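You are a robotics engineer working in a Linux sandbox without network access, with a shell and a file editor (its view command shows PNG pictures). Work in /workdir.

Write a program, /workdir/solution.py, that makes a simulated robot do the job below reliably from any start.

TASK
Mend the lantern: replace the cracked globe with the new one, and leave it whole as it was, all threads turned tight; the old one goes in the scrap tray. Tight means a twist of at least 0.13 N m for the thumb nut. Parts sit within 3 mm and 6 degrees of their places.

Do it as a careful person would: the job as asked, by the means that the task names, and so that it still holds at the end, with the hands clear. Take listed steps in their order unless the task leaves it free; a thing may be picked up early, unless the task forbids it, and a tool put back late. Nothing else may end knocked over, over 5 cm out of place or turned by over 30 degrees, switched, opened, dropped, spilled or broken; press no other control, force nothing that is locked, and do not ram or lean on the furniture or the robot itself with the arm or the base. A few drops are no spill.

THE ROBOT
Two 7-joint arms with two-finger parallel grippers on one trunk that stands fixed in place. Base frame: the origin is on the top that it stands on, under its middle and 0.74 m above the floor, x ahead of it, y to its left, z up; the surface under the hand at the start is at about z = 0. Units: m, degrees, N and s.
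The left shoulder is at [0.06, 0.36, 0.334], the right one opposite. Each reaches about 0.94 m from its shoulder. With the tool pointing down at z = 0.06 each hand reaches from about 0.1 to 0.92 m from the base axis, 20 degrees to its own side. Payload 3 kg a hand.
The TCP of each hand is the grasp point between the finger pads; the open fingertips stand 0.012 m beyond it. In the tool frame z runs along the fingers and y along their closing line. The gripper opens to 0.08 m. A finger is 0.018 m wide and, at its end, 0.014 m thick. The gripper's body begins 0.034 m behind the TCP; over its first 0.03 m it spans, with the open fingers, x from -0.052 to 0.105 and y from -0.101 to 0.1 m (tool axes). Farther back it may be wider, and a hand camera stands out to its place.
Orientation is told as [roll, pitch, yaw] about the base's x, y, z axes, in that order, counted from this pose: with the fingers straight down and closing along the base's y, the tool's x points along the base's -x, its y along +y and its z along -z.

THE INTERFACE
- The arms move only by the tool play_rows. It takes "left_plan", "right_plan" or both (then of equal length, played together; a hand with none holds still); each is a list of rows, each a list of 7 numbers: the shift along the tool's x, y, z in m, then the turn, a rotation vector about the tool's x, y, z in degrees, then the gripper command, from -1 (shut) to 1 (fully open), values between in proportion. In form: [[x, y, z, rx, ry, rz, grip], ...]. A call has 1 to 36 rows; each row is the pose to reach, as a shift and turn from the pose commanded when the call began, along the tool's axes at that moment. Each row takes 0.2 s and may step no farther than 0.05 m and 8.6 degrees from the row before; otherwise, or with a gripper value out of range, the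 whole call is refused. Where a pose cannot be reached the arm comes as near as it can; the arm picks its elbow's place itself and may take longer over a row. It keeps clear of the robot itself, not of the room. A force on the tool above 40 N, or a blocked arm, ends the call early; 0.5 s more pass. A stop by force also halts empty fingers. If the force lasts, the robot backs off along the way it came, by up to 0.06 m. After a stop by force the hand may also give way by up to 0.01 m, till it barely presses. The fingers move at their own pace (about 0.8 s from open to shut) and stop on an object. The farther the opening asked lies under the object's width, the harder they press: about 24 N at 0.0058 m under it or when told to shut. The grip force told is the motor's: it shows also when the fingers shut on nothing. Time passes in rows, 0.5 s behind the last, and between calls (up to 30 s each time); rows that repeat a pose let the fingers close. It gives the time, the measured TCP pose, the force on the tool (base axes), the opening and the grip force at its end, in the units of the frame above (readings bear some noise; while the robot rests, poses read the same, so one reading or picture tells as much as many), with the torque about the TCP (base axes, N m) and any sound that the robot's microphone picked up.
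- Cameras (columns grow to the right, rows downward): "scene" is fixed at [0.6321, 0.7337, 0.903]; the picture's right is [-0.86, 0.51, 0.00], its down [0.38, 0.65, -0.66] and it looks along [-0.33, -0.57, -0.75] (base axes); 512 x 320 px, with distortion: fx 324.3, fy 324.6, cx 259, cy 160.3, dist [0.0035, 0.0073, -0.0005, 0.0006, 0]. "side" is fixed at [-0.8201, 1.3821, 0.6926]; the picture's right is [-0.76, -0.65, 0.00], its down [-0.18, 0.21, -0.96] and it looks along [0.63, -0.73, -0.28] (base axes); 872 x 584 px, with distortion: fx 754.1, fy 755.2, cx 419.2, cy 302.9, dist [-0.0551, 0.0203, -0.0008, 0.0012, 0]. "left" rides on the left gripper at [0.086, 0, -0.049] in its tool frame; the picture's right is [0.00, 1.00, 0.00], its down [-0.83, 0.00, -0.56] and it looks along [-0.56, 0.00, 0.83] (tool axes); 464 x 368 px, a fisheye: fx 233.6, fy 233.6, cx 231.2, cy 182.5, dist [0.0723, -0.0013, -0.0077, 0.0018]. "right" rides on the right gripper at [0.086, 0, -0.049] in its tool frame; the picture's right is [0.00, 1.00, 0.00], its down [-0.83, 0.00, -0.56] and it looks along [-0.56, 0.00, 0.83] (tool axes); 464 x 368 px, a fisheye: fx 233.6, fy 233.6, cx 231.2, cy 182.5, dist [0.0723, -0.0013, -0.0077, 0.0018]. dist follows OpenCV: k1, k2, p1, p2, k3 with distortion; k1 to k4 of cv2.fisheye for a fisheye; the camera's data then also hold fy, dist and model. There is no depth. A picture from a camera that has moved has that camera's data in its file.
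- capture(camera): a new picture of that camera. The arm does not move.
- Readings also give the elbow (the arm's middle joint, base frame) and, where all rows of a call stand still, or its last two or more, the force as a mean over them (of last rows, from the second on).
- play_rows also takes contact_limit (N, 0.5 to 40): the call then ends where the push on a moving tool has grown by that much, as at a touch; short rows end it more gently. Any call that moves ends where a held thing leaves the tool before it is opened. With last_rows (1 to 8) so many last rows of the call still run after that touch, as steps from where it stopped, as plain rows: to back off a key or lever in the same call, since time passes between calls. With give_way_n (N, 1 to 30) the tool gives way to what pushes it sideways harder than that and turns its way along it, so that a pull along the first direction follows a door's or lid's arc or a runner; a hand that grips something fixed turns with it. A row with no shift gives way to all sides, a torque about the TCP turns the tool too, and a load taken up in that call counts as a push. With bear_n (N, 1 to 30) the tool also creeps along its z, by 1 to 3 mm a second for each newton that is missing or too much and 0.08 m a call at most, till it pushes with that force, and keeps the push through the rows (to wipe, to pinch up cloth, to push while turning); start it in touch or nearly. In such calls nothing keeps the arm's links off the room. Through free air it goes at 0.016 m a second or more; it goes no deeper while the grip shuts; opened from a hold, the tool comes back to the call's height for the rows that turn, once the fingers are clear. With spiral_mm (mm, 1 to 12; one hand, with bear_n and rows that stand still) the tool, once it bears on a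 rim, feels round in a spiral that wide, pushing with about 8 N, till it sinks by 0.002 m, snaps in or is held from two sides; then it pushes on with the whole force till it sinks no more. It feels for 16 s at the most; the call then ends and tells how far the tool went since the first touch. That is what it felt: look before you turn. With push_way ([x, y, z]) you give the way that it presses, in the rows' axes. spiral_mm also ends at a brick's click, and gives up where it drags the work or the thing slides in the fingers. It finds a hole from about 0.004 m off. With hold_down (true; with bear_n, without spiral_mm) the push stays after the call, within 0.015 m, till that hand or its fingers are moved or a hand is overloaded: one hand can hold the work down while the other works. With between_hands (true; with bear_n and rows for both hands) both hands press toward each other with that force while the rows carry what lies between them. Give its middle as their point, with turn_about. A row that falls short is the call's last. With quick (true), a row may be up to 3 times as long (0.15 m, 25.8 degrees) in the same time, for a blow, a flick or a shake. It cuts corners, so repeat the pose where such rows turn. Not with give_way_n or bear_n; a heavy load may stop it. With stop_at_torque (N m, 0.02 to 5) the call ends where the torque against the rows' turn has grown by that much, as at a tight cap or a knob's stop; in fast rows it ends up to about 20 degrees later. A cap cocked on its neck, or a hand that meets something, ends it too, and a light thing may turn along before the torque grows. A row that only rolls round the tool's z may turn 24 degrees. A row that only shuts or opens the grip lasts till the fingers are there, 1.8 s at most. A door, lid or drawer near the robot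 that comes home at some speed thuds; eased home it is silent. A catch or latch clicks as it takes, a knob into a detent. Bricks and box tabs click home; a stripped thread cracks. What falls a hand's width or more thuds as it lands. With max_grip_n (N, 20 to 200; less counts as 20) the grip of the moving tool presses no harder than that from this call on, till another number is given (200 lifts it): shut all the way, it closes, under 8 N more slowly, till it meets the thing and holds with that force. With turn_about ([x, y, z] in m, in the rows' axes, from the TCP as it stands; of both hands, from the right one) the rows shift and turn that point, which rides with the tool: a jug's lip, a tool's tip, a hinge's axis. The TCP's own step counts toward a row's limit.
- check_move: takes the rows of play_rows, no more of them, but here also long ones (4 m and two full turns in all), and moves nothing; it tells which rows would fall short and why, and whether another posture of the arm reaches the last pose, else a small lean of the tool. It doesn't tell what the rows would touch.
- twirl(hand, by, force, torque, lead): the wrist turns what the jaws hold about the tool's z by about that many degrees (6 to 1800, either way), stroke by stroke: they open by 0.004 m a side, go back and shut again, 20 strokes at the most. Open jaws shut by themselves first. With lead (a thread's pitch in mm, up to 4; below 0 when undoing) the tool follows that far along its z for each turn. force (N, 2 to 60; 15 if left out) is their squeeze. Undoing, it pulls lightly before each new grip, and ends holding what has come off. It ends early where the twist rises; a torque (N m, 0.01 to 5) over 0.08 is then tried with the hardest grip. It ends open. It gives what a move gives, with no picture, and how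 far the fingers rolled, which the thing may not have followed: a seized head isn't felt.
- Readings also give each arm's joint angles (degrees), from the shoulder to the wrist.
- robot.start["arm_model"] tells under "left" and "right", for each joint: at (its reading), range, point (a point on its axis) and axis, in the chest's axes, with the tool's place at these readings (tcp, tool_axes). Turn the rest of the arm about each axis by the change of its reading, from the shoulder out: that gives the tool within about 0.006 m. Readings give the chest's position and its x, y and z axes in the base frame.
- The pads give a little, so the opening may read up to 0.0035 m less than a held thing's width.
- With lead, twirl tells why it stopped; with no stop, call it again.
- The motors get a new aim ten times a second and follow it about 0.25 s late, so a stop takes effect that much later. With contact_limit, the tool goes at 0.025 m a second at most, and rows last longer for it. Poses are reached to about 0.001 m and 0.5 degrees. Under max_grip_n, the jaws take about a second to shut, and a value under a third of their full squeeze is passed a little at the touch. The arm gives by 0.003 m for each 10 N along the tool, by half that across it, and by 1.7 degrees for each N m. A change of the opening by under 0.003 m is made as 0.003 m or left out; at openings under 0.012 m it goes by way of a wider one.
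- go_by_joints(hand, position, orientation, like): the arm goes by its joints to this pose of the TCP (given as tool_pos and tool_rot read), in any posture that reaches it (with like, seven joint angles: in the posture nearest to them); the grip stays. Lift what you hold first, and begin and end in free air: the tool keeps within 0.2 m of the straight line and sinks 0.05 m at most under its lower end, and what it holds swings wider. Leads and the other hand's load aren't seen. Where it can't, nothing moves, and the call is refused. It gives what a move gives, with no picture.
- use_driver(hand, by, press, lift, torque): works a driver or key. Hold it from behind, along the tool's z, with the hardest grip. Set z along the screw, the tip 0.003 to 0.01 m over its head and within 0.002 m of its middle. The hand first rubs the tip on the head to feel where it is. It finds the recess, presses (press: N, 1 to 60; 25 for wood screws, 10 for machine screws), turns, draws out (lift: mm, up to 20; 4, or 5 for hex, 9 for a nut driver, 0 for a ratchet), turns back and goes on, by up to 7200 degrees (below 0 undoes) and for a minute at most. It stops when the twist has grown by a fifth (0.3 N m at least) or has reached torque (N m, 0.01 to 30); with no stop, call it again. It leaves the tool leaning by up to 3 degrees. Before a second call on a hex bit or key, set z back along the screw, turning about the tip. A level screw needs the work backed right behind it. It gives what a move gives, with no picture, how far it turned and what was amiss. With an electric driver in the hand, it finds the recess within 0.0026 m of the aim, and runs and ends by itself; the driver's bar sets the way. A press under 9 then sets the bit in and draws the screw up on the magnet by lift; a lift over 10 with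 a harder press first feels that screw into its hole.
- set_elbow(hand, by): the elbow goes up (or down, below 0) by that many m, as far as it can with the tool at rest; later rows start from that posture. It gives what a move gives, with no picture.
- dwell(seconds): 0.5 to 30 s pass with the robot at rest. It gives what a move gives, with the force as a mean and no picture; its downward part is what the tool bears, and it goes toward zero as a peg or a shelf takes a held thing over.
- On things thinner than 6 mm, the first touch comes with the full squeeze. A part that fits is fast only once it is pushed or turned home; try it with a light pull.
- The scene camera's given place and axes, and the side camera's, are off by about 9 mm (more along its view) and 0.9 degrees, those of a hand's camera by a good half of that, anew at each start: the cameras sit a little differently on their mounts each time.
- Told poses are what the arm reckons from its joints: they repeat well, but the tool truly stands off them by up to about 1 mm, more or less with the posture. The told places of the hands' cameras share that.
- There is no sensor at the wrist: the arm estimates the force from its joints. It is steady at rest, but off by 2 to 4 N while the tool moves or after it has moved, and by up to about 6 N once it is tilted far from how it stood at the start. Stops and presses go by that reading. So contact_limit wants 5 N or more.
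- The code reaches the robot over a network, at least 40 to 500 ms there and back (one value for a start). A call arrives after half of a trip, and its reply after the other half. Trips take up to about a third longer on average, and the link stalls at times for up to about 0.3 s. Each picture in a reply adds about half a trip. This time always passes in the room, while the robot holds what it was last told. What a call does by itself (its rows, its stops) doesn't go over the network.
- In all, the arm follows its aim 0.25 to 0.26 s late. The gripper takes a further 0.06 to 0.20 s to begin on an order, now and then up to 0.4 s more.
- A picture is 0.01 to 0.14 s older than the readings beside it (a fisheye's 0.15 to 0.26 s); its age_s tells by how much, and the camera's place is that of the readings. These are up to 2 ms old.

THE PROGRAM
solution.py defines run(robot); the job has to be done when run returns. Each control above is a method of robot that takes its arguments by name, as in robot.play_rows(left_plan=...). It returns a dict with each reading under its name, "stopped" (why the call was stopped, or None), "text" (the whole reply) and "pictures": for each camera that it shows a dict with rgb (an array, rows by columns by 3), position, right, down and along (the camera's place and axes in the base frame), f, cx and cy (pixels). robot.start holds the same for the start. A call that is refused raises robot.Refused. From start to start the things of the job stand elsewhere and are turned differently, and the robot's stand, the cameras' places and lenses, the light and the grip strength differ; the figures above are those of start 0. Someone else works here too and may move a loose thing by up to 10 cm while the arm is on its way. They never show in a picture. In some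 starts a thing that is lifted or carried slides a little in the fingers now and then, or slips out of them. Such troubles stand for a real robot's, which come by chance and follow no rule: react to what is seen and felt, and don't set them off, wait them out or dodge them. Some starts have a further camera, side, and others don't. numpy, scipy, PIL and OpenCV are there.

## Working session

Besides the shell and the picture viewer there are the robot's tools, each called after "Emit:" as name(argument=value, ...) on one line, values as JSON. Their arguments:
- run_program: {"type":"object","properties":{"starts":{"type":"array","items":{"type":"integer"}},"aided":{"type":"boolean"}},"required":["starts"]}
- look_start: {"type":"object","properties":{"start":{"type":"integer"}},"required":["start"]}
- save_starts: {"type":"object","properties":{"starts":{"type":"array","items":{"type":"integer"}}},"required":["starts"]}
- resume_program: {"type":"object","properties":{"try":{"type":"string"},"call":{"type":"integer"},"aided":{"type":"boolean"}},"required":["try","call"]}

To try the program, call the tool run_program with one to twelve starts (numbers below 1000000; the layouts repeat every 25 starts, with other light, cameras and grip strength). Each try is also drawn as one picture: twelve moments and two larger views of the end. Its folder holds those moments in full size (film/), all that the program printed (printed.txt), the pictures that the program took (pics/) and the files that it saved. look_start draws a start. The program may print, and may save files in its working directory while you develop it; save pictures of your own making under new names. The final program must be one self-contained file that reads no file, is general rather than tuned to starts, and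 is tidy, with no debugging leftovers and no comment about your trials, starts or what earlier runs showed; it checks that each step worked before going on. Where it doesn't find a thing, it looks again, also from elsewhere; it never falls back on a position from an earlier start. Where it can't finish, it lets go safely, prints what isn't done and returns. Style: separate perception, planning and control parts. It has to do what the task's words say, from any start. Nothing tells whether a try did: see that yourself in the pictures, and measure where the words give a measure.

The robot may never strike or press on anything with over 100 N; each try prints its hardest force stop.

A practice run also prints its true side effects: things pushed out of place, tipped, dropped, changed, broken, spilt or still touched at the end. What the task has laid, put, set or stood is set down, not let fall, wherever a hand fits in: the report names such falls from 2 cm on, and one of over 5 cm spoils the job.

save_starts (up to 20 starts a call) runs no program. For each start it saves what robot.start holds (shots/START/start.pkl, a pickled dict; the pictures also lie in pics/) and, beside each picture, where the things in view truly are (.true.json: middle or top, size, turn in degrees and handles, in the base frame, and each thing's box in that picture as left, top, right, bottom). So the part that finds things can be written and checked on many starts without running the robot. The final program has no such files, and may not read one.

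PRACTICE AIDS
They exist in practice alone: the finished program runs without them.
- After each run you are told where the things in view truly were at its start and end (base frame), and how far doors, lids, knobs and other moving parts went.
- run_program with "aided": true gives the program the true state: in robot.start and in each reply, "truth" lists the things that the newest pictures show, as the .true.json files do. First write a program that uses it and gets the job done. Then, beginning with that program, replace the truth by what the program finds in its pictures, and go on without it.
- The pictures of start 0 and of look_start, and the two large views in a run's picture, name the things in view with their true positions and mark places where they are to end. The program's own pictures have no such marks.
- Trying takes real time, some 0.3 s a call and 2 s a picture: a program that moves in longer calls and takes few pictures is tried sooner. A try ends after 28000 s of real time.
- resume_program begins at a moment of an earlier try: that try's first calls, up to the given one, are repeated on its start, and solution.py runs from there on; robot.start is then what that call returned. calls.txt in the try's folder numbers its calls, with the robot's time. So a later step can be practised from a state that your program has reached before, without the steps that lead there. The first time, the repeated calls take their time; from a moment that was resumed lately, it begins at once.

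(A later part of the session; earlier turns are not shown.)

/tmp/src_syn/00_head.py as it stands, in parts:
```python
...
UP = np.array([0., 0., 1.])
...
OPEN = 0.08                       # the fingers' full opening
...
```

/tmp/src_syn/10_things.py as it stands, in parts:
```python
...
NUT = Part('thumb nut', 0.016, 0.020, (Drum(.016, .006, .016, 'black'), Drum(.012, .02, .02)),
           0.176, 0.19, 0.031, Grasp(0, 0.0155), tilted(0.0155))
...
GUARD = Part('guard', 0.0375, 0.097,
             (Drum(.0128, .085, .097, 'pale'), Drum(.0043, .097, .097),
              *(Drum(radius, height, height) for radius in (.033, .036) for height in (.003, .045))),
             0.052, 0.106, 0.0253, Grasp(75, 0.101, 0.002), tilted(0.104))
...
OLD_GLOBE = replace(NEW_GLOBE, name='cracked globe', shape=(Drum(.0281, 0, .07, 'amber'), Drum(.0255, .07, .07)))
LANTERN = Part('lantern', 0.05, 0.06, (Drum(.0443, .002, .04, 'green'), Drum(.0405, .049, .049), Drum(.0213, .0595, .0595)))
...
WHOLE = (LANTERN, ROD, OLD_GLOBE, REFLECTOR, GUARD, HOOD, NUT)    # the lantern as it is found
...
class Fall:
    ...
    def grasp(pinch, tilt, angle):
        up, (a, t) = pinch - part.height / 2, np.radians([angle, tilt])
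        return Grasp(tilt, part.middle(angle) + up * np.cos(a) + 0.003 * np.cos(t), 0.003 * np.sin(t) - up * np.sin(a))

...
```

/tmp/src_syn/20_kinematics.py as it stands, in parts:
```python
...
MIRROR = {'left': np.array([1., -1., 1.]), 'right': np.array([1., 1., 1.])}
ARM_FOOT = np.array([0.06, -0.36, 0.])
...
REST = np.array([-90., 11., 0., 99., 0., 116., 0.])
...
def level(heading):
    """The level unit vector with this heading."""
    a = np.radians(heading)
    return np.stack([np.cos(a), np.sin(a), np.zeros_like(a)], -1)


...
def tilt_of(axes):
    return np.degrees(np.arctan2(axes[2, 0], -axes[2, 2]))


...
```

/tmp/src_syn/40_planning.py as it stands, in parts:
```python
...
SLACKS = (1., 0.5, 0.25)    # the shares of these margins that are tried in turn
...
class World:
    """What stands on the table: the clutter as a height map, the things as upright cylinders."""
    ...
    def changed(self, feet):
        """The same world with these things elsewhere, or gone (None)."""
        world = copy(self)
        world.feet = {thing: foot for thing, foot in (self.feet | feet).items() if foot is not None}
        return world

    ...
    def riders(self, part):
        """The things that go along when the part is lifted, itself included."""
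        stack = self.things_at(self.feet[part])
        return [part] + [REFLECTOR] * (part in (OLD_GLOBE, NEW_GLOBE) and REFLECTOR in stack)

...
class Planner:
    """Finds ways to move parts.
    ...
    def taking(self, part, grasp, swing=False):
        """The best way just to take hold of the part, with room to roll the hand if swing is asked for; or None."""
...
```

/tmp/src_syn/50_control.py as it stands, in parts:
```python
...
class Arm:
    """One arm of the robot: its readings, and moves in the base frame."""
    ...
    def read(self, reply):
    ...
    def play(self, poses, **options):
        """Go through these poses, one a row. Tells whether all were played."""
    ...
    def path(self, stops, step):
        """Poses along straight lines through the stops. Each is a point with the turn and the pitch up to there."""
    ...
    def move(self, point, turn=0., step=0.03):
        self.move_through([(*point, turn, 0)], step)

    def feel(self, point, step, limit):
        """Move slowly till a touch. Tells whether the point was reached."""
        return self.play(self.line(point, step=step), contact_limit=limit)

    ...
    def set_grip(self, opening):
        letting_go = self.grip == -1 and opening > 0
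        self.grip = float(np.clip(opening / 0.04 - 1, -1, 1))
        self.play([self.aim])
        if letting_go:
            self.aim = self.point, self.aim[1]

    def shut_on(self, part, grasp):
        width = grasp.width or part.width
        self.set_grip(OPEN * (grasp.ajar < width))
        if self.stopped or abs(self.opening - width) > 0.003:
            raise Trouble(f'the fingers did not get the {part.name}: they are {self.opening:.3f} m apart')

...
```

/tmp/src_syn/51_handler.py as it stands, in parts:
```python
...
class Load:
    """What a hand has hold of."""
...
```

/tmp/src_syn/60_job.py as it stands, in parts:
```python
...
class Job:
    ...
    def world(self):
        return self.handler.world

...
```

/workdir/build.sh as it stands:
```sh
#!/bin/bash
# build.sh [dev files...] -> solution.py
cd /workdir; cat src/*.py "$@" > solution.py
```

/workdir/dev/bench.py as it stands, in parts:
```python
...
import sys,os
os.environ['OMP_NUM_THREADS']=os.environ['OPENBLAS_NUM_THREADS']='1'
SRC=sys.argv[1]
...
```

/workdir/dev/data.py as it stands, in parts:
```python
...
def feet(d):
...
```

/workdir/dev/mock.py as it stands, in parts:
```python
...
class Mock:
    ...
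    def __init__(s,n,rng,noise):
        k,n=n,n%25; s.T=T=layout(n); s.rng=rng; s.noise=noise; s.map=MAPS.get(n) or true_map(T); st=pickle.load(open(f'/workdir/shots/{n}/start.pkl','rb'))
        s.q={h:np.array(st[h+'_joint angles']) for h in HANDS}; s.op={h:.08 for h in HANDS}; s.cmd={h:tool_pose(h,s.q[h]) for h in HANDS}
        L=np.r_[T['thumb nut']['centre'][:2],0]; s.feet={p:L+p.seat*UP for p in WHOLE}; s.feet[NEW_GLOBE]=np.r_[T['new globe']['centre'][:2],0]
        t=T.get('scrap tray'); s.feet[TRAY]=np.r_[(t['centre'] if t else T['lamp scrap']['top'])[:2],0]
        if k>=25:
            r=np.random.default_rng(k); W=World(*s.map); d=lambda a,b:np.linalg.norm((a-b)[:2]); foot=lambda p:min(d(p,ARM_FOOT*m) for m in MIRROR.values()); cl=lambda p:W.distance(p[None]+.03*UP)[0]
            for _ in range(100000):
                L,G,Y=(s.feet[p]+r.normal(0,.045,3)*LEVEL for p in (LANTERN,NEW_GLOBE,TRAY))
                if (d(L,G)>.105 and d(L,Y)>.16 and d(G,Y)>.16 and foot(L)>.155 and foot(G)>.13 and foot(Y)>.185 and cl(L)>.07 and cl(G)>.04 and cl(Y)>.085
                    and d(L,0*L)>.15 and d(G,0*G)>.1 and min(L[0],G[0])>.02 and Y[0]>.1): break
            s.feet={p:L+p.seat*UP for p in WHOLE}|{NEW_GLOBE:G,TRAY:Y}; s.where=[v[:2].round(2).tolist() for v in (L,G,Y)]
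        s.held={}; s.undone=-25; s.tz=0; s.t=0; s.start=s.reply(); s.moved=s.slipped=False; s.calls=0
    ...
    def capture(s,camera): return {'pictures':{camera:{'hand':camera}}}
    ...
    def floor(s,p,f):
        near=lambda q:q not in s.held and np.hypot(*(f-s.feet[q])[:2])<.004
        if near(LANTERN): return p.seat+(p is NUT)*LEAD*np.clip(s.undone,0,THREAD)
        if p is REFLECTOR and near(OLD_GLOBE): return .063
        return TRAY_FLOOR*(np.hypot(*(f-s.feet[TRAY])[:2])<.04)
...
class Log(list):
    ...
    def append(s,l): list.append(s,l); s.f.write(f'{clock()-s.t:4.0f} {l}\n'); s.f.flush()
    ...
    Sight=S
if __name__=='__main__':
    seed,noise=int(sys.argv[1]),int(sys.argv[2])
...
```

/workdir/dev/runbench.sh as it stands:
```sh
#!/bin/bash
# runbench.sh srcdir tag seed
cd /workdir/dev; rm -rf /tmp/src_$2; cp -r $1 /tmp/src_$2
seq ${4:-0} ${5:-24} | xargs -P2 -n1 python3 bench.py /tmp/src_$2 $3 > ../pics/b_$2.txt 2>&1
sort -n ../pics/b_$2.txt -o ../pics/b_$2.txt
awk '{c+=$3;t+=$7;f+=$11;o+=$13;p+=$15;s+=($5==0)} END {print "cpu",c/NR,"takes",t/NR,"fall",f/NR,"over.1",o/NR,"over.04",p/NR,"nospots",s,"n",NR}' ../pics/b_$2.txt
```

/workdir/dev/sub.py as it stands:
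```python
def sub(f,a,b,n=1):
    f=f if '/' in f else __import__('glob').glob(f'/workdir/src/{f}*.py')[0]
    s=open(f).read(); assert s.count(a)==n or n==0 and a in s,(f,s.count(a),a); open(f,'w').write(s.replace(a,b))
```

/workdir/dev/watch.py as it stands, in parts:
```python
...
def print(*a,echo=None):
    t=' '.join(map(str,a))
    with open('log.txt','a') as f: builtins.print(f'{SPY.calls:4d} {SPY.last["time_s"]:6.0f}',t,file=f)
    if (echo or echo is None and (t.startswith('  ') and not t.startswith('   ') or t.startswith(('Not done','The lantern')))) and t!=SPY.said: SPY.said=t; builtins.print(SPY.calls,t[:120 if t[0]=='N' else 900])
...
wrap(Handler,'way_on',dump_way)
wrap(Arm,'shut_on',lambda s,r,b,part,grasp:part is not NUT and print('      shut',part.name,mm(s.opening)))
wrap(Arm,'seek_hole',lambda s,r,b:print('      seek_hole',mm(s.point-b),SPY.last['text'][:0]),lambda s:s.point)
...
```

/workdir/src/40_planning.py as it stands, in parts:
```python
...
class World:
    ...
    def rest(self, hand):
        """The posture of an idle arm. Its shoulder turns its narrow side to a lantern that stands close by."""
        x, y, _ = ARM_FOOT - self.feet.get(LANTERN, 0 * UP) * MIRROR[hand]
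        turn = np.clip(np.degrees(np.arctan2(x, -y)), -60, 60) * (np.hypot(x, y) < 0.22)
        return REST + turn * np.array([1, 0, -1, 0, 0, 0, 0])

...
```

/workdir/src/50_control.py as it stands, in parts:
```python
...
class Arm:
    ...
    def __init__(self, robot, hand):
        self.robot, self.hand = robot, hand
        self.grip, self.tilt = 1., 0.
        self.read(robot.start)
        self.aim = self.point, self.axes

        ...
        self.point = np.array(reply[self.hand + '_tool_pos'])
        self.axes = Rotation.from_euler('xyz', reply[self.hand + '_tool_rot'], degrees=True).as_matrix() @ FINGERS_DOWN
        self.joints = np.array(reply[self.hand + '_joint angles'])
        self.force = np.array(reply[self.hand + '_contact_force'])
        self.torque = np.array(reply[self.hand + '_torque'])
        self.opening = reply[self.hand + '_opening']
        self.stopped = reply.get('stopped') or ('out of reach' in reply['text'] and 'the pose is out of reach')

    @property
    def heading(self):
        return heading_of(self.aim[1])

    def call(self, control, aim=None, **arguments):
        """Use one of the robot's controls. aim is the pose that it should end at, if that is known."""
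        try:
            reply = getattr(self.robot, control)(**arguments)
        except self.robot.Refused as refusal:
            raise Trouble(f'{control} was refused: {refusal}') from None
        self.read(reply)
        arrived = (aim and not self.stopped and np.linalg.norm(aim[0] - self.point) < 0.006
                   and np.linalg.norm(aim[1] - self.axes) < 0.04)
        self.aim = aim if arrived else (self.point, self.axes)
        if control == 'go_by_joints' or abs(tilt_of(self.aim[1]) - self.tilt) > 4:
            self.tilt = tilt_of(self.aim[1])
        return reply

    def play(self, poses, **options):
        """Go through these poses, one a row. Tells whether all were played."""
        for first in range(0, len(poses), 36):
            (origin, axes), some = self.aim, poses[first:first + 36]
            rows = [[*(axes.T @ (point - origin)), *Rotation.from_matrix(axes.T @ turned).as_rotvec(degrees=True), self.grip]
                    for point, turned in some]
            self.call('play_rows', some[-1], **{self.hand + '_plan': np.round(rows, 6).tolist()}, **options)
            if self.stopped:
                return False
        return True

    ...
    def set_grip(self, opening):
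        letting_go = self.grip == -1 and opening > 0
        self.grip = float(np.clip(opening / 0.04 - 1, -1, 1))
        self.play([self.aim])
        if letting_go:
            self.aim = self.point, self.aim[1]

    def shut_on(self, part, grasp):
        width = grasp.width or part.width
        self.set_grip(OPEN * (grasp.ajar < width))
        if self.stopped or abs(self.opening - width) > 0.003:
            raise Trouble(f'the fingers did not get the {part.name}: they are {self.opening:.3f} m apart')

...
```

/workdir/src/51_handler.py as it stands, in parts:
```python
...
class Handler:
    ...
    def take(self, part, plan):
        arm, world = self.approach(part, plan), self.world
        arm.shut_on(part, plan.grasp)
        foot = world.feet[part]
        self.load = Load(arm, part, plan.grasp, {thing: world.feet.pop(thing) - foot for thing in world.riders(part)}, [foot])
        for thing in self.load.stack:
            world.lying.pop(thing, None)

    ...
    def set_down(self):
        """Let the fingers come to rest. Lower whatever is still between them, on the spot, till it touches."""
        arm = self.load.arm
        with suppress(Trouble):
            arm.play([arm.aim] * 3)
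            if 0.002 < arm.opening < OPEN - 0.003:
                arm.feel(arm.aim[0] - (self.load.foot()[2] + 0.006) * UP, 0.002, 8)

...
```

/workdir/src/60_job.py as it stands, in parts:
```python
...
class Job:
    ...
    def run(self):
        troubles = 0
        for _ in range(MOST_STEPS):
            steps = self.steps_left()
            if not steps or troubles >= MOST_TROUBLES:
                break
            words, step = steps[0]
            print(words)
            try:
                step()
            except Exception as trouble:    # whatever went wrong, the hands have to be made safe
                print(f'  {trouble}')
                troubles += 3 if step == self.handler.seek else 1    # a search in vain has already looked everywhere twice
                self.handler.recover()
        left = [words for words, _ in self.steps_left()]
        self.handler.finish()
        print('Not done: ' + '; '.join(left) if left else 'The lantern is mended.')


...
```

```bash
cd /workdir/dev; sed -n 1,60p ../src/20_kinematics.py | grep -n -E "REST|JOINT_M|ARM_FOOT" ; cat > dbg.py <<'E'
import sys,os; sys.argv=['x']; os.environ['OMP_NUM_THREADS']='1'
exec(open('mock.py').read().split("if __name__")[0])
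M=Mock(5,None,0); W0=World(*M.map)
def rest(lim):
    def f(self,hand):
        x, y, _ = ARM_FOOT - self.feet.get(LANTERN, 0 * UP) * MIRROR[hand]
        turn = np.clip(np.degrees(np.arctan2(x, -y)), -60, 60) * (np.hypot(x, y) < lim)
        return REST + turn * np.array([1, 0, -1, 0, 0, 0, 0])
    return f
for L in [(.286,.319),(.28,.35),(.28,.38),(.26,.33),(.24,.30),(.22,.28),(.30,.36),(.33,.38),(.25,.36)]:
    L=np.r_[L,0]; out=[]
    for lim in (.22,.28):
        World.rest=rest(lim); W=W0.changed({p:L+p.seat*UP for p in WHOLE}); r=[]
        for part in (NUT,GUARD,OLD_GLOBE):
            pl=next(((s,p) for s in SLACKS for p in [Planner(W,np.random.default_rng(0),s).taking(part,part.fit,swing=part is NUT)] if p),None)
            r.append(pl and f'{pl[1].hand[0]}{pl[0]}/{pl[1].merit:.1f}')
        out.append(r)
    print(L[:2],round(np.hypot(L[0]-.06,L[1]-.36),3),out,flush=True)
E
python3 dbg.py
```

```text
5:ARM_FOOT = np.array([0.06, -0.36, 0.])
10:JOINT_MIN = np.array([-164., -99., -164., 6., -164., -33., -209.])
11:JOINT_MAX = np.array([164., 99., 164., 174., 164., 179., 119.])
12:REST = np.array([-90., 11., 0., 99., 0., 116., 0.])
[0.286 0.319] 0.23 [['r1.0/4.3', 'l1.0/7.6', 'l1.0/7.6'], ['r1.0/7.6', 'l1.0/7.6', 'l1.0/7.6']]
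[0.28 0.35] 0.22 [['r0.5/2.7', 'l1.0/7.6', 'l1.0/7.6'], ['r1.0/7.6', 'l1.0/7.6', 'l1.0/7.6']]
[0.28 0.38] 0.221 [[None, 'r1.0/7.6', 'r1.0/7.6'], ['r1.0/7.1', 'r1.0/7.6', 'r1.0/7.6']]
[0.26 0.33] 0.202 [['r1.0/7.6', 'l1.0/7.6', 'l1.0/7.6'], ['r1.0/7.6', 'l1.0/7.6', 'l1.0/7.6']]
[0.24 0.3 ] 0.19 [['r1.0/7.6', 'l1.0/7.6', 'l1.0/7.6'], ['r1.0/7.6', 'l1.0/7.6', 'l1.0/7.6']]
[0.22 0.28] 0.179 [['r1.0/5.8', 'l1.0/7.6', 'l1.0/7.6'], ['r1.0/5.8', 'l1.0/7.6', 'l1.0/7.6']]
[0.3  0.36] 0.24 [['r1.0/2.7', 'l1.0/7.6', 'l1.0/7.6'], ['r1.0/7.0', 'l1.0/7.6', 'l1.0/7.6']]
[0.33 0.38] 0.271 [['r0.5/2.5', 'r1.0/6.2', 'l1.0/6.3'], ['r1.0/3.9', 'r1.0/6.2', 'l1.0/6.3']]
[0.25 0.36] 0.19 [['r1.0/5.4', 'r1.0/7.6', 'l1.0/7.6'], ['r1.0/5.4', 'r1.0/7.6', 'l1.0/7.6']]
```

```bash
cd /workdir/dev; python3 - <<'E'
from sub import sub
sub('40','(np.hypot(x, y) < 0.22)','(np.hypot(x, y) < 0.28)')
sub('/workdir/dev/mock.py',"np.hypot(*(f-s.feet[q])[:2])<.004","np.hypot(*(f-s.feet[q])[:2])<.007")
sub('/workdir/dev/mock.py',"r.normal(0,.045,3)","r.normal(0,.055,3)")
E
nohup ./runbench.sh /workdir/src syn2 0 200 279 > ../pics/syn2.out 2>&1 &
cd ..; cat src/33_sight.py; sed -n 60,169p src/31_view.py
```

```text
# ---------------------------------------------------------------- perception: finding things

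FOUND = {'fine': 0.35, 'coarse': 0.27}    # least match of a stack, from near and from afar
SHOWN = {NUT: 0.4, HOOD: 0.35, GUARD: 0.3, REFLECTOR: 0.36, NEW_GLOBE: 0.2, OLD_GLOBE: 0.25}    # and of its uppermost part
RESTS = {NUT: 0.33, HOOD: 0.35, GUARD: 0.28, REFLECTOR: 0.38, NEW_GLOBE: 0.35, OLD_GLOBE: 0.4}    # and of one that has fallen
HOLD_SPREAD = np.array([0.002, 0.002, 0.008, 0.12])   # of a held part: ahead, aside, up, lean in radians


def apart(places, others):
    """Which of the places are not taken by the other things, which are listed with their feet."""
    free = np.ones(len(places), bool)
    for thing, foot in others:
        free &= (np.linalg.norm((places - foot)[:, :2], axis=1) > thing.radius + 0.01) | (thing is TRAY)
    return free


def covered(views, area, before=1.):
    """Places in this area of the map where something may have come to stand, since the views show less bare table.

    before is the share of views that showed each cell bare.
    """
    bare, seen = colour_votes(views, 'table', map_points())
    area = area & ndimage.binary_dilation(before * seen - bare > np.maximum(0.3 * before * seen, 0.7), iterations=2)
    places = grid(0.9, 0.005) + [0.3, 0, 0]
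    return places[map_lookup(np.float32(area), places) > 0.5]


class Sight:
    """Finds things in the pictures of the hands' cameras. A stack gives the feet of things that stand on one spot."""

    def __init__(self, pictures):
        """pictures holds, for each hand, some pictures of the table that were taken with open fingers."""
        self.mounts = {hand: find_mount(some) for hand, some in pictures.items()}
        self.hues = {hand: usual_hue([View(picture, self.mounts[hand], OPEN) for picture in some])
                     for hand, some in pictures.items()}

    def view(self, hand, picture, opening=OPEN):
        view = View(picture, self.mounts[hand], opening)
        view.sort_colours(self.hues[hand])
        return view

    @staticmethod
    def find(views, stack, shifts, others=(), grain='fine'):
        """The shift, near one of those given, at which the views show the stack; or None.

        others lists things with their feet, where the stack cannot be.
        """
        shifts = shifts[apart(next(iter(stack.values())) + shifts, others)]
        best, least = None, FOUND[grain] - 0.05 * (GUARD in stack and HOOD not in stack and LANTERN in stack)
        for start in best_guesses(partial(match, views, stack, grain='coarse'), shifts, 0.04 if grain == 'fine' else 0.1)[:4]:
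            shift = climb(lambda moves: match(views, stack, moves, grain) - 0.01 * np.square((moves - start)[:, 2] / 0.002),
                          start, [0.002, 0.002, 0.001], 8, 80)
            score = match(views, stack, shift[None], grain)[0]
            if score > least:
                best, least = shift, score
        return best

    def search(self, views, stack, area, others):
        """The level shift that takes a stack from the origin to where it stands in this area of the map; or None."""
        shift = self.find(views, stack, covered(views, area), others, 'coarse')
        return None if shift is None else shift * LEVEL

    @staticmethod
    def find_fallen(views, part, places, lean, grain):
        """Ways in which the part may rest near these places, with about this lean.

        Each is given as its match and its pose: the place under the part's middle, the heading and lean of its axis.
        """
        def score(poses, grain=grain):
            middles = poses[:, :3] + part.middle(poses[:, 4])[:, None] * UP
            moves = np.column_stack([middles, Rotation.from_euler('ZY', poses[:, 3:], degrees=True).as_rotvec()])
            return match(views, {part: -part.height / 2 * UP}, moves, grain)

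        if not len(places):
            return []
        headings = np.arange(0., 180 if lean == 90 else 360, 10 if lean > 45 else 45) if lean % 180 else [0.]
        guesses = np.concatenate([np.pad(places, ((0, 0), (0, 2))) + [0, 0, 0, heading, lean] for heading in headings])
        spread, found = np.array([0.003, 0.003, 0.001, 5 if lean > 45 else 20, 2 if lean % 180 else 0.1]), []
        for start in best_guesses(partial(score, grain='coarse'), guesses, 0.08)[:8]:
            pose = climb(lambda poses: score(poses) - 0.003 * np.square((poses - start) / spread)[:, [2, 4]].sum(1),
                         start, spread, 8, 100)
            found.append((score(pose[None])[0] / (1.6 if lean == 90 and grain == 'fine' else 1), pose))
        return found

    @staticmethod
    def shows(view, stack, part):
        """Whether this part of the stack is there, and level. The reflector shows better away from the lantern."""
        least = SHOWN[part] + 0.15 * (part is REFLECTOR and LANTERN not in stack)
        return match([view], stack, np.zeros((1, 3)), 'fine', part)[0] > least

    def raised(self, view, stack):
        """Whether the stack has been lifted off the table."""
        shift = self.find([view], stack, np.concatenate([grid(0.004, 0.002) + height * UP for height in (0, 0.006, 0.012)]))
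        return shift is not None and shift[2] > 0.005

    @staticmethod
    def hold(view, stack):
        """How a stack sits in the fingers: its shift from these feet, and its lean about the tool's y."""
        aside = view.tool_axes[:, 1]
        basis = np.zeros((4, 6))
        basis[:3, :3], basis[3, 3:] = (np.cross(UP, aside), aside, UP), aside * (NUT not in stack)

        def score(values, grain='fine'):
            moves = values @ basis + np.pad(view.tcp, (0, 3))
            return match([view], shifted(stack, -view.tcp), moves, grain) - 0.01 * np.square(values / HOLD_SPREAD).sum(1)

        ticks = [-0.003, 0, 0.003], [0.], np.arange(-0.02, 0.005, 0.002), np.radians(np.arange(-18, 19, 6))
        values = np.stack(np.meshgrid(*ticks), -1).reshape(-1, 4)
        starts = np.zeros(4), values[score(values, 'coarse').argmax()]
        values = max((climb(score, start, [0.0012, 0.001, 0.0015, 0.04], 10, 120) for start in starts),
                     key=lambda values: score(values[None])[0])
        return (values @ basis)[:3], np.degrees(values[3]) * (NUT not in stack)


        """Rate each pixel for each colour. Hues count from the table's, which takes out the camera's cast."""
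        red, blue = np.moveaxis(self.hue - np.float32(table_hue), -1, 0)
        table = 1 - ramp(np.hypot((red + 0.7 * blue) / 0.11, (blue - red + 0.05) / 0.2), 0.8, 1.2)
        light = self.light - np.average(self.light, weights=table + 0.01)
        green, scarlet = ramp(-red, 0.35, 0.55), ramp(red + blue, 0.3, 0.6)
        pale = ramp(blue - red, 0.1, 0.25) * ramp(light, -0.7, -0.3) * (1 - green)
        self.colours = dict(table=table, green=green, red=scarlet, amber=ramp(-blue, 0.15, 0.35) * (1 - green),
                            pale=pale, glass=pale, white=pale * ramp(light, 0.15, 0.35),
                            black=ramp(-light, 0.4, 0.8) * (1 - green) * (1 - scarlet),
                            edge=np.linalg.norm(self.edges['fine'], axis=2))

    def rate(self, outline, points, tangents, grain):
        """How well the picture bears out each point of the outline, for each of n placings; and which are in sight."""
        pixels = self.pixels(points)
        rating = np.zeros(pixels.shape[:2], np.float32)
        for colour in set(outline.colours):
            some = outline.colours == colour
            if colour:
                rating[:, some] = sample(self.colours[colour], pixels[:, some])
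            else:
                middle = points[:, some].mean(0)
                x, y = (self.pixels(middle + 0.001 * tangents[some]) - self.pixels(middle)).T
                direction = np.column_stack([y * y - x * x, -2 * x * y]) / (x * x + y * y + 1e-9)[:, None]
                rating[:, some] = (sample(self.edges[grain], pixels[:, some]) * direction).sum(-1)
        return rating, sample(self.clear, pixels)


class Outline:
    """What a camera sees of a stack of things: points on their edges, and points on their faces with their colours."""

    def __init__(self, stack, eye, spacing):
        """stack gives each thing's foot; spacing is the angle between points as seen from the eye."""
        drums = [(thing, drum, foot + drum.offset) for thing, foot in stack.items()
                 for drum in (GLOBE_RIM if thing is NEW_GLOBE and LANTERN in stack else thing.shape)]
        pieces = []
        for thing, drum, foot in drums:
            step = spacing * np.linalg.norm(foot + drum.top * UP - eye)
            headings = np.linspace(0, 360, int(6.3 * drum.radius / step) + 6, endpoint=False) + 7777 * drum.radius
            toward = (eye - foot)[:2]
            facing = np.degrees(np.arctan2(toward[1], toward[0]))
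            half = np.degrees(np.arccos(drum.radius / max(drum.radius, np.hypot(*toward))))
            heights = np.arange(drum.bottom + step / 2, drum.top, 1.5 * step)[:, None, None] * UP
            sides, front = (foot + (heights + drum.radius * level(facing + half * np.array([-share, share]))).reshape(-1, 3)
                            for share in (1, 0.5))
            if drum.edged:
                pieces += [(thing, foot + drum.radius * level(headings) + height * UP, level(headings + 90), '')
                           for height in {drum.bottom, drum.top} if drum.radius > 0.003] + [(thing, sides, UP, '')]
            if drum.colour:
                pieces.append((thing, front, UP, drum.colour))
            if drum.colour not in ('', 'glass'):
                pieces += [(thing, foot + 0.8 * drum.radius * level(headings[::2]) + height * UP, UP, drum.colour)
                           for height in {drum.bottom, drum.top}]
        owners, points, tangents, colours = (np.concatenate(column) for column in zip(*(
            (np.full(len(points), thing), points, np.broadcast_to(tangent, points.shape), np.full(len(points), colour, object))
            for thing, points, tangent, colour in pieces)))
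        rays = eye - points
        seen = (colours != '') | (tangents[:, 2] > 0) | (np.abs((tangents * rays).sum(1)) < 0.8 * np.linalg.norm(rays, axis=1))
        for thing, drum, foot in drums:
            if drum.colour:
                first, last = np.sort(np.clip((foot[2] + [[drum.bottom], [drum.top]] - points[:, 2]) / rays[:, 2], 0, 1), 0)
                offset = (points - foot)[:, :2]
                nearest = np.clip(-(offset * rays[:, :2]).sum(1) / np.square(rays[:, :2]).sum(1), first, last)
                behind = (np.linalg.norm(offset + nearest[:, None] * rays[:, :2], axis=1) < drum.radius - 0.0006) & (last > 1e-4)
                seen &= ~behind | ((drum.colour == 'glass') & (colours == ''))
        self.points, self.tangents, self.owners, self.colours = points[seen], tangents[seen], owners[seen], colours[seen]


def shifted(stack, shift):
    return {thing: foot + shift for thing, foot in stack.items()}


def match(views, stack, moves, grain, only=None):
    """How well the views show the stack, or only that thing of it, after each of some similar moves.

    A move is a shift. It may come with a turn about the origin (a rotation vector), which is made first.
    """
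    turns = Rotation.from_rotvec(np.pad(moves, ((0, 0), (0, 6 - moves.shape[1])))[:, 3:])
    turns, usual = turns.inv().as_matrix(), turns.mean()
    sums = np.zeros((2, 3, len(moves)))
    for view in views:
        outline = Outline(stack, usual.inv().apply(view.eye - moves[:, :3].mean(0)), SPACING[grain])
        rating, seen = view.rate(outline, outline.points @ turns + moves[:, None, :3], usual.apply(outline.tangents), grain)
        counts = (outline.owners == only) | (only is None)
        for total, some in zip(sums, (counts & (outline.colours == ''), counts & (outline.colours != ''))):
            total += (rating * seen)[:, some].sum(1), seen[:, some].sum(1), np.full(len(moves), some.sum())
    edges, colours = sums[:, 0] / np.maximum(sums[:, 1], 0.4 * sums[:, 2] + 1e-6)
    if sums[:, 2, 0].all():
        return edges * (0.6 + 0.6 * colours) + 0.1 * colours
    return 1.2 * edges if sums[0, 2, 0] else colours - 0.25


def grid(reach, step):
    """Level shifts that fill a square."""
    ticks = np.arange(-reach, reach + step / 2, step)
    return np.stack(np.meshgrid(ticks, ticks, [0.]), -1).reshape(-1, 3)


def best_guesses(score, guesses, tile):
    """The best guess of each group, the likeliest first.

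    A guess begins with a shift. Those of a group lie in one square of that width and are otherwise alike.
    """
    groups = np.unique(np.column_stack([np.round(guesses[:, :3] / tile), guesses[:, 3:]]), axis=0, return_inverse=True)[1]
    found = []
    for some in (guesses[groups == index] for index in np.unique(groups)):
        scores = score(some)
        found.append((scores.max(), some[scores.argmax()]))
    return [guess for _, guess in sorted(found, key=lambda entry: -entry[0])]
```

```bash
cd /workdir; cat > dev/e72.py <<'E'


def run(robot):
    arm = Arm(robot, 'left')
    arm.tilt = tilt_of(arm.axes)
    def show(r):
        t = r['truth']; t = t['things'] if isinstance(t, dict) else t
        print(arm.point.round(3), arm.opening, r.get('left_grip_force'), arm.stopped and arm.stopped[:60], [(x['name'][-9:], x.get('centre'), x.get('tilt')) for x in t if any(w in x['name'] for w in ('refl', 'crack'))])
    arm.set_grip(0.0555 - 0.0065)
    show(robot.capture(camera='left'))
    arm.feel(arm.aim[0] + 0.014 * UP, 0.005, 12)
    arm.move(np.append(arm.aim[0][:2], 0.282))
    arm.play(arm.path([(0.335, -0.155, 0.282, 0, 0), (0.335, -0.155, 0.108, 0, 0)], 0.04))
    for k in range(3):
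        show(robot.capture(camera='left'))
        show(robot.capture(camera='scene'))
        time.sleep(0.7)
E
./build.sh dev/e72.py
```

```text
(no output)
```

Emit:
resume_program(try="058_start1006", call=271, aided=true)

```text
start 1006: the program ran to its end; ended at 431 s after 11 calls; force stops 0; side effects: lamp globe old was dropped, not set down; picture: runs/062_start1006/film.png
truly, at the start (base frame, m): lantern base middle [0.259, 0.14, 0.095], turned -81.0 degrees; new globe middle [0.084, 0.205, 0.035], turned -97.0 degrees; lantern reflector middle [0.259, 0.142, 0.126], turned -81.0 degrees; wire guard middle [0.259, 0.142, 0.101], turned -81.0 degrees; lantern hood middle [0.259, 0.142, 0.158], turned -81.0 degrees; thumb nut middle [0.259, 0.142, 0.186], turned -81.0 degrees; cracked globe middle [0.259, 0.142, 0.087], turned -81.0 degrees; lamp scrap top [0.194, -0.16, 0.004], turned -72.0 degrees; leaflet middle [0.437, 0.549, 0.133], turned -80.0 degrees; spare globes box middle [0.6, 0.0, 0.045], turned -89.0 degrees; lamp cells box middle [0.6, -0.24, 0.035], turned -92.0 degrees
truly, at the end (base frame, m): lantern base middle [0.254, 0.142, 0.095], turned -58.0 degrees; new globe middle [0.411, 0.066, 0.035], turned -74.0 degrees; lantern reflector middle [0.323, -0.137, 0.011], turned -94.0 degrees; wire guard middle [0.149, 0.113, 0.048], turned 153.0 degrees; lantern hood middle [0.422, 0.181, 0.018], turned -60.0 degrees; thumb nut middle [0.482, 0.09, 0.01], turned 120.0 degrees; cracked globe middle [0.352, 0.09, 0.028], turned 7.0 degrees; lamp scrap top [0.194, -0.16, 0.004], turned -72.0 degrees; scrap tray middle [0.194, -0.16, 0.018], turned -72.0 degrees; spare globes box middle [0.6, 0.0, 0.045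], turned -89.0 degrees; lamp cells box middle [0.6, -0.24, 0.035], turned -92.0 degrees
[0.256 0.144 0.105] 0.0559 None False [('reflector', [0.253, 0.143, 0.126], 1), ('ked globe', [0.252, 0.143, 0.087], 1)]
[ 0.324 -0.114  0.283] 0.0486 None stopped in row 7 (left hand): the held thing left the tool;  [('reflector', [0.323, -0.137, 0.011], 0), ('ked globe', [0.338, 0.088, 0.028], 90)]
[ 0.324 -0.114  0.283] 0.0486 None stopped in row 7 (left hand): the held thing left the tool;  [('reflector', [0.323, -0.137, 0.011], 0), ('ked globe', [0.347, 0.089, 0.028], 90)]
[ 0.324 -0.114  0.283] 0.0486 None stopped in row 7 (left hand): the held thing left the tool;  [('reflector', [0.323, -0.137, 0.011], 0), ('ked globe', [0.352, 0.09, 0.028], 90)]
[ 0.324 -0.114  0.283] 0.0486 None stopped in row 7 (left hand): the held thing left the tool;  [('reflector', [0.323, -0.137, 0.011], 0), ('ked globe', [0.352, 0.09, 0.028], 90)]
[ 0.324 -0.114  0.283] 0.0486 None stopped in row 7 (left hand): the held thing left the tool;  [('reflector', [0.323, -0.137, 0.011], 0), ('ked globe', [0.352, 0.09, 0.028], 90)]
[ 0.324 -0.114  0.283] 0.0486 None stopped in row 7 (left hand): the held thing left the tool;  [('reflector', [0.323, -0.137, 0.011], 0), ('ked globe', [0.352, 0.09, 0.028], 90)]
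```

```bash
cd /workdir; cat > dev/e73.py <<'E'


def run(robot):
    arm = Arm(robot, 'left')
    arm.tilt = tilt_of(arm.axes)
    arm.set_grip(CLOSE)
    arm.feel(arm.aim[0] + 0.014 * UP, 0.005, 12)
    arm.move(np.append(arm.aim[0][:2], 0.282))
    arm.play(arm.path([(*(arm.aim[0] + 0.125 * level(WAY)), 0, 0), (*(arm.aim[0] + 0.2 * level(WAY) - 0.06 * UP), 0, 0)], 0.04))
    print(CLOSE, WAY, arm.point.round(3), arm.opening, arm.stopped and arm.stopped[:60])
    time.sleep(3)
    arm.play([arm.aim])
    print(arm.opening)
E
cat > dev/v73.sh <<'E'
cd /workdir; echo "CLOSE, WAY = $1, $2" > /tmp/v.py; ./build.sh /tmp/v.py dev/e73.py
E
bash dev/v73.sh 0 225
```

```text
(no output)
```

Emit:
resume_program(try="058_start1006", call=271, aided=true)

```text
start 1006: the program ran to its end; ended at 432 s after 5 calls; force stops 0; side effects: lamp globe old is still touched; picture: runs/063_start1006/film.png
truly, at the start (base frame, m): lantern base middle [0.259, 0.14, 0.095], turned -81.0 degrees; new globe middle [0.084, 0.205, 0.035], turned -97.0 degrees; lantern reflector middle [0.259, 0.142, 0.126], turned -81.0 degrees; wire guard middle [0.259, 0.142, 0.101], turned -81.0 degrees; lantern hood middle [0.259, 0.142, 0.158], turned -81.0 degrees; thumb nut middle [0.259, 0.142, 0.186], turned -81.0 degrees; cracked globe middle [0.259, 0.142, 0.087], turned -81.0 degrees; lamp scrap top [0.194, -0.16, 0.004], turned -72.0 degrees; leaflet middle [0.437, 0.549, 0.133], turned -80.0 degrees; spare globes box middle [0.6, 0.0, 0.045], turned -89.0 degrees; lamp cells box middle [0.6, -0.24, 0.035], turned -92.0 degrees
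truly, at the end (base frame, m): lantern base middle [0.254, 0.142, 0.095], turned -58.0 degrees; new globe middle [0.36, 0.061, 0.035], turned -82.0 degrees; lantern reflector middle [0.111, 0.001, 0.243], turned -57.0 degrees; wire guard middle [0.24, 0.001, 0.048], turned -57.0 degrees; lantern hood middle [0.422, 0.181, 0.018], turned -60.0 degrees; thumb nut middle [0.482, 0.09, 0.01], turned 120.0 degrees; cracked globe middle [0.111, 0.0, 0.205], turned -57.0 degrees; lamp scrap top [0.194, -0.16, 0.004], turned -72.0 degrees; scrap tray middle [0.194, -0.16, 0.018], turned -72.0 degrees
0 225 [0.114 0.001 0.223] 0.0559 False
0.0559
```

```bash
cd /workdir; bash dev/v73.sh 0.049 225
```

```text
(no output)
```

Emit:
resume_program(try="058_start1006", call=271, aided=true)

```text
start 1006: the program ran to its end; ended at 432 s after 5 calls; force stops 0; side effects: lamp globe old is still touched; picture: runs/064_start1006/film.png
truly, at the start (base frame, m): lantern base middle [0.259, 0.14, 0.095], turned -81.0 degrees; new globe middle [0.084, 0.205, 0.035], turned -97.0 degrees; lantern reflector middle [0.259, 0.142, 0.126], turned -81.0 degrees; wire guard middle [0.259, 0.142, 0.101], turned -81.0 degrees; lantern hood middle [0.259, 0.142, 0.158], turned -81.0 degrees; thumb nut middle [0.259, 0.142, 0.186], turned -81.0 degrees; cracked globe middle [0.259, 0.142, 0.087], turned -81.0 degrees; lamp scrap top [0.194, -0.16, 0.004], turned -72.0 degrees; leaflet middle [0.437, 0.549, 0.133], turned -80.0 degrees; spare globes box middle [0.6, 0.0, 0.045], turned -89.0 degrees; lamp cells box middle [0.6, -0.24, 0.035], turned -92.0 degrees
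truly, at the end (base frame, m): lantern base middle [0.254, 0.142, 0.095], turned -58.0 degrees; new globe middle [0.36, 0.061, 0.035], turned -82.0 degrees; lantern reflector middle [0.111, 0.001, 0.243], turned -57.0 degrees; wire guard middle [0.24, 0.001, 0.048], turned -57.0 degrees; lantern hood middle [0.422, 0.181, 0.018], turned -60.0 degrees; thumb nut middle [0.482, 0.09, 0.01], turned 120.0 degrees; cracked globe middle [0.111, 0.001, 0.205], turned -57.0 degrees; lamp scrap top [0.194, -0.16, 0.004], turned -72.0 degrees; scrap tray middle [0.194, -0.16, 0.018], turned -72.0 degrees
0.049 225 [0.115 0.002 0.222] 0.0559 False
0.0559
```

```bash
cd /workdir; bash dev/v73.sh 0 20
```

```text
(no output)
```

Emit:
resume_program(try="058_start1006", call=271, aided=true)

```text
start 1006: the program ran to its end; ended at 432 s after 5 calls; force stops 0; side effects: lamp globe old is still touched; picture: runs/065_start1006/film.png
truly, at the start (base frame, m): lantern base middle [0.259, 0.14, 0.095], turned -81.0 degrees; new globe middle [0.084, 0.205, 0.035], turned -97.0 degrees; lantern reflector middle [0.259, 0.142, 0.126], turned -81.0 degrees; wire guard middle [0.259, 0.142, 0.101], turned -81.0 degrees; lantern hood middle [0.259, 0.142, 0.158], turned -81.0 degrees; thumb nut middle [0.259, 0.142, 0.186], turned -81.0 degrees; cracked globe middle [0.259, 0.142, 0.087], turned -81.0 degrees; lamp scrap top [0.194, -0.16, 0.004], turned -72.0 degrees; leaflet middle [0.437, 0.549, 0.133], turned -80.0 degrees; spare globes box middle [0.6, 0.0, 0.045], turned -89.0 degrees; lamp cells box middle [0.6, -0.24, 0.035], turned -92.0 degrees
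truly, at the end (base frame, m): lantern base middle [0.254, 0.141, 0.095], turned -58.0 degrees; new globe middle [0.36, 0.061, 0.035], turned -82.0 degrees; lantern reflector middle [0.44, 0.211, 0.243], turned -58.0 degrees; wire guard middle [0.24, 0.001, 0.048], turned -57.0 degrees; lantern hood middle [0.422, 0.181, 0.018], turned -60.0 degrees; thumb nut middle [0.482, 0.09, 0.01], turned 120.0 degrees; cracked globe middle [0.439, 0.211, 0.205], turned -57.0 degrees; lamp scrap top [0.194, -0.16, 0.004], turned -72.0 degrees; spare globes box middle [0.6, 0.0, 0.045], turned -89.0 degrees; leaflet middle [0.437, 0.549, 0.133], turned -80.0 degrees
0 20 [0.444 0.213 0.222] 0.0559 False
0.0559
```

```bash
cd /workdir; bash dev/v73.sh 0.049 20
```

```text
(no output)
```

Emit:
resume_program(try="058_start1006", call=271, aided=true)

```text
start 1006: the program ran to its end; ended at 432 s after 5 calls; force stops 0; side effects: lamp globe old is still touched; picture: runs/066_start1006/film.png
truly, at the start (base frame, m): lantern base middle [0.259, 0.14, 0.095], turned -81.0 degrees; new globe middle [0.084, 0.205, 0.035], turned -97.0 degrees; lantern reflector middle [0.259, 0.142, 0.126], turned -81.0 degrees; wire guard middle [0.259, 0.142, 0.101], turned -81.0 degrees; lantern hood middle [0.259, 0.142, 0.158], turned -81.0 degrees; thumb nut middle [0.259, 0.142, 0.186], turned -81.0 degrees; cracked globe middle [0.259, 0.142, 0.087], turned -81.0 degrees; lamp scrap top [0.194, -0.16, 0.004], turned -72.0 degrees; leaflet middle [0.437, 0.549, 0.133], turned -80.0 degrees; spare globes box middle [0.6, 0.0, 0.045], turned -89.0 degrees; lamp cells box middle [0.6, -0.24, 0.035], turned -92.0 degrees
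truly, at the end (base frame, m): lantern base middle [0.254, 0.142, 0.095], turned -58.0 degrees; new globe middle [0.36, 0.061, 0.035], turned -82.0 degrees; lantern reflector middle [0.44, 0.211, 0.243], turned -57.0 degrees; wire guard middle [0.24, 0.001, 0.048], turned -57.0 degrees; lantern hood middle [0.422, 0.181, 0.018], turned -60.0 degrees; thumb nut middle [0.482, 0.09, 0.01], turned 120.0 degrees; cracked globe middle [0.44, 0.211, 0.205], turned -57.0 degrees; lamp scrap top [0.194, -0.16, 0.004], turned -72.0 degrees; spare globes box middle [0.6, 0.0, 0.045], turned -89.0 degrees; leaflet middle [0.437, 0.549, 0.133], turned -80.0 degrees
0.049 20 [0.444 0.212 0.222] 0.0559 False
0.0559
```

```bash
cd /workdir/dev; grep -n "\.grip\b" ../src/*.py; python3 - <<'E'
from sub import sub
sub('50','''        self.grip, self.tilt = 1., 0.
''','''        self.asked, self.tilt = OPEN, 0.    # the opening that the fingers drive to, and their tilt
''')
sub('50','''    def call(self, control''','''    @property
    def pressing(self):
        return abs(self.opening - self.asked) > 0.0025

    def call(self, control''')
sub('50','''        for first in range(0, len(poses), 36):
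''','''        grip = 2 * self.asked / OPEN - 1
        for first in range(0, len(poses), 36):
''')
sub('50','as_rotvec(degrees=True), self.grip]','as_rotvec(degrees=True), grip]')
sub('50','''        letting_go = self.grip == -1 and opening > 0
        self.grip = float(np.clip(opening / 0.04 - 1, -1, 1))
''','''        letting_go = self.pressing and self.asked < self.opening < opening
        self.asked = opening
''')
sub('50','''    def shut_on(self, part, grasp):
        width = grasp.width or part.width
        self.set_grip(OPEN * (grasp.ajar < width))
''','''    def shut_on(self, part, grasp, ridden=False):
        """Take hold of a part. Under a rider the fingers drive no farther than a full squeeze needs, so they cannot snap on it."""
        width = grasp.width or part.width
        self.set_grip(OPEN if grasp.ajar < width else (width - 0.007) * ridden)
''')
sub('51','''        arm.shut_on(part, plan.grasp)
        foot = world.feet[part]
        self.load = Load(arm, part, plan.grasp, {thing: world.feet.pop(thing) - foot for thing in world.riders(part)}, [foot])
''','''        foot, riders = world.feet[part], world.riders(part)
        arm.shut_on(part, plan.grasp, len(riders) > 1)
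        self.load = Load(arm, part, plan.grasp, {thing: world.feet.pop(thing) - foot for thing in riders}, [foot])
''')
sub('51','''            if 0.002 < arm.opening < OPEN - 0.003:
''','''            if arm.pressing:
''')
sub('/workdir/dev/watch.py',"lambda s,r,b,part,grasp:part is not NUT","lambda s,r,b,part,grasp,ridden=0:part is not NUT")
E
awk 'length>130 {print FILENAME": "length}' ../src/*.py; grep -n "set_grip(" ../src/*.py; cat ../pics/syn2.out; wc -l ../pics/b_syn2.txt
```

```text
../src/50_control.py:8:        self.grip, self.tilt = 1., 0.
../src/50_control.py:43:            rows = [[*(axes.T @ (point - origin)), *Rotation.from_matrix(axes.T @ turned).as_rotvec(degrees=True), self.grip]
../src/50_control.py:86:        letting_go = self.grip == -1 and opening > 0
../src/50_control.py:87:        self.grip = float(np.clip(opening / 0.04 - 1, -1, 1))
../src/50_control.py: 131
../src/50_control.py:90:    def set_grip(self, opening):
../src/50_control.py:100:        self.set_grip(OPEN if grasp.ajar < width else (width - 0.007) * ridden)
../src/50_control.py:106:            self.set_grip(opening)
../src/50_control.py:112:            self.set_grip(0)
../src/51_handler.py:353:        arm.set_grip(grasp.ajar)
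../src/51_handler.py:416:        giver.set_grip(load.grasp.ajar)
../src/52_thread.py:33:        arm.set_grip(REGRIP)
../src/52_thread.py:82:        arm.set_grip(REGRIP)
13 ../pics/b_syn2.txt
```

```bash
cd /workdir; awk 'length>130{print FILENAME": "FNR": "length}' src/*.py; cat pics/syn2.out 2>/dev/null | tail -5; wc -l pics/b_syn2.txt; sed 's/The lantern is mended./OK/; s/rows.*far [0-9.]*//' pics/b_syn2.txt | grep -v "takes 1[01] .*OK.*\[\]$" | cut -c1-220 | head -20; ps aux | grep -c bench.py
```

```text
src/50_control.py: 98: 131
42 pics/b_syn2.txt
205 cpu 222 spots 0 takes 1  X0  Not done: undo the thu [[0.27, 0.42], [0.25, 0.15], [0.23, -0.1]] ['there is no way to turn the thumb nut', 'there is no way to turn the thumb nut', 'there is no way to turn the thumb nut
209 cpu 679 spots 0 takes 17  T7 H7 G6 N0 N0 N0 N0 N0 N0 N0 N0 N0 N0 N0 N0 C20 N12  Not done: put on the r [[0.09, 0.14], [0.31, 0.02], [0.23, -0.12]] ['there is no way to move the reflector', 'there is no way to move th
217 cpu 116 spots 5 takes 12  N0 T7 H7 G6 C7 N19 N13 R8 C0 G7 H8 T8  OK [[0.22, 0.09], [0.18, 0.22], [0.15, -0.14]] []
224 cpu 87 spots 0 takes 11  T7 H7 G6 C7 N21 N18 R15 C9 G7 H8 T8  OK [[0.24, 0.25], [0.13, 0.23], [0.16, 0.07]] ['there is no way to move the new globe']
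228 cpu 193 spots 0 takes 10  T7 H7 G6 C19 N9 R27 C0 G7 H8 T8  OK [[0.23, 0.14], [0.15, -0.01], [0.18, -0.17]] ['there is no way to move the new globe']
4
```

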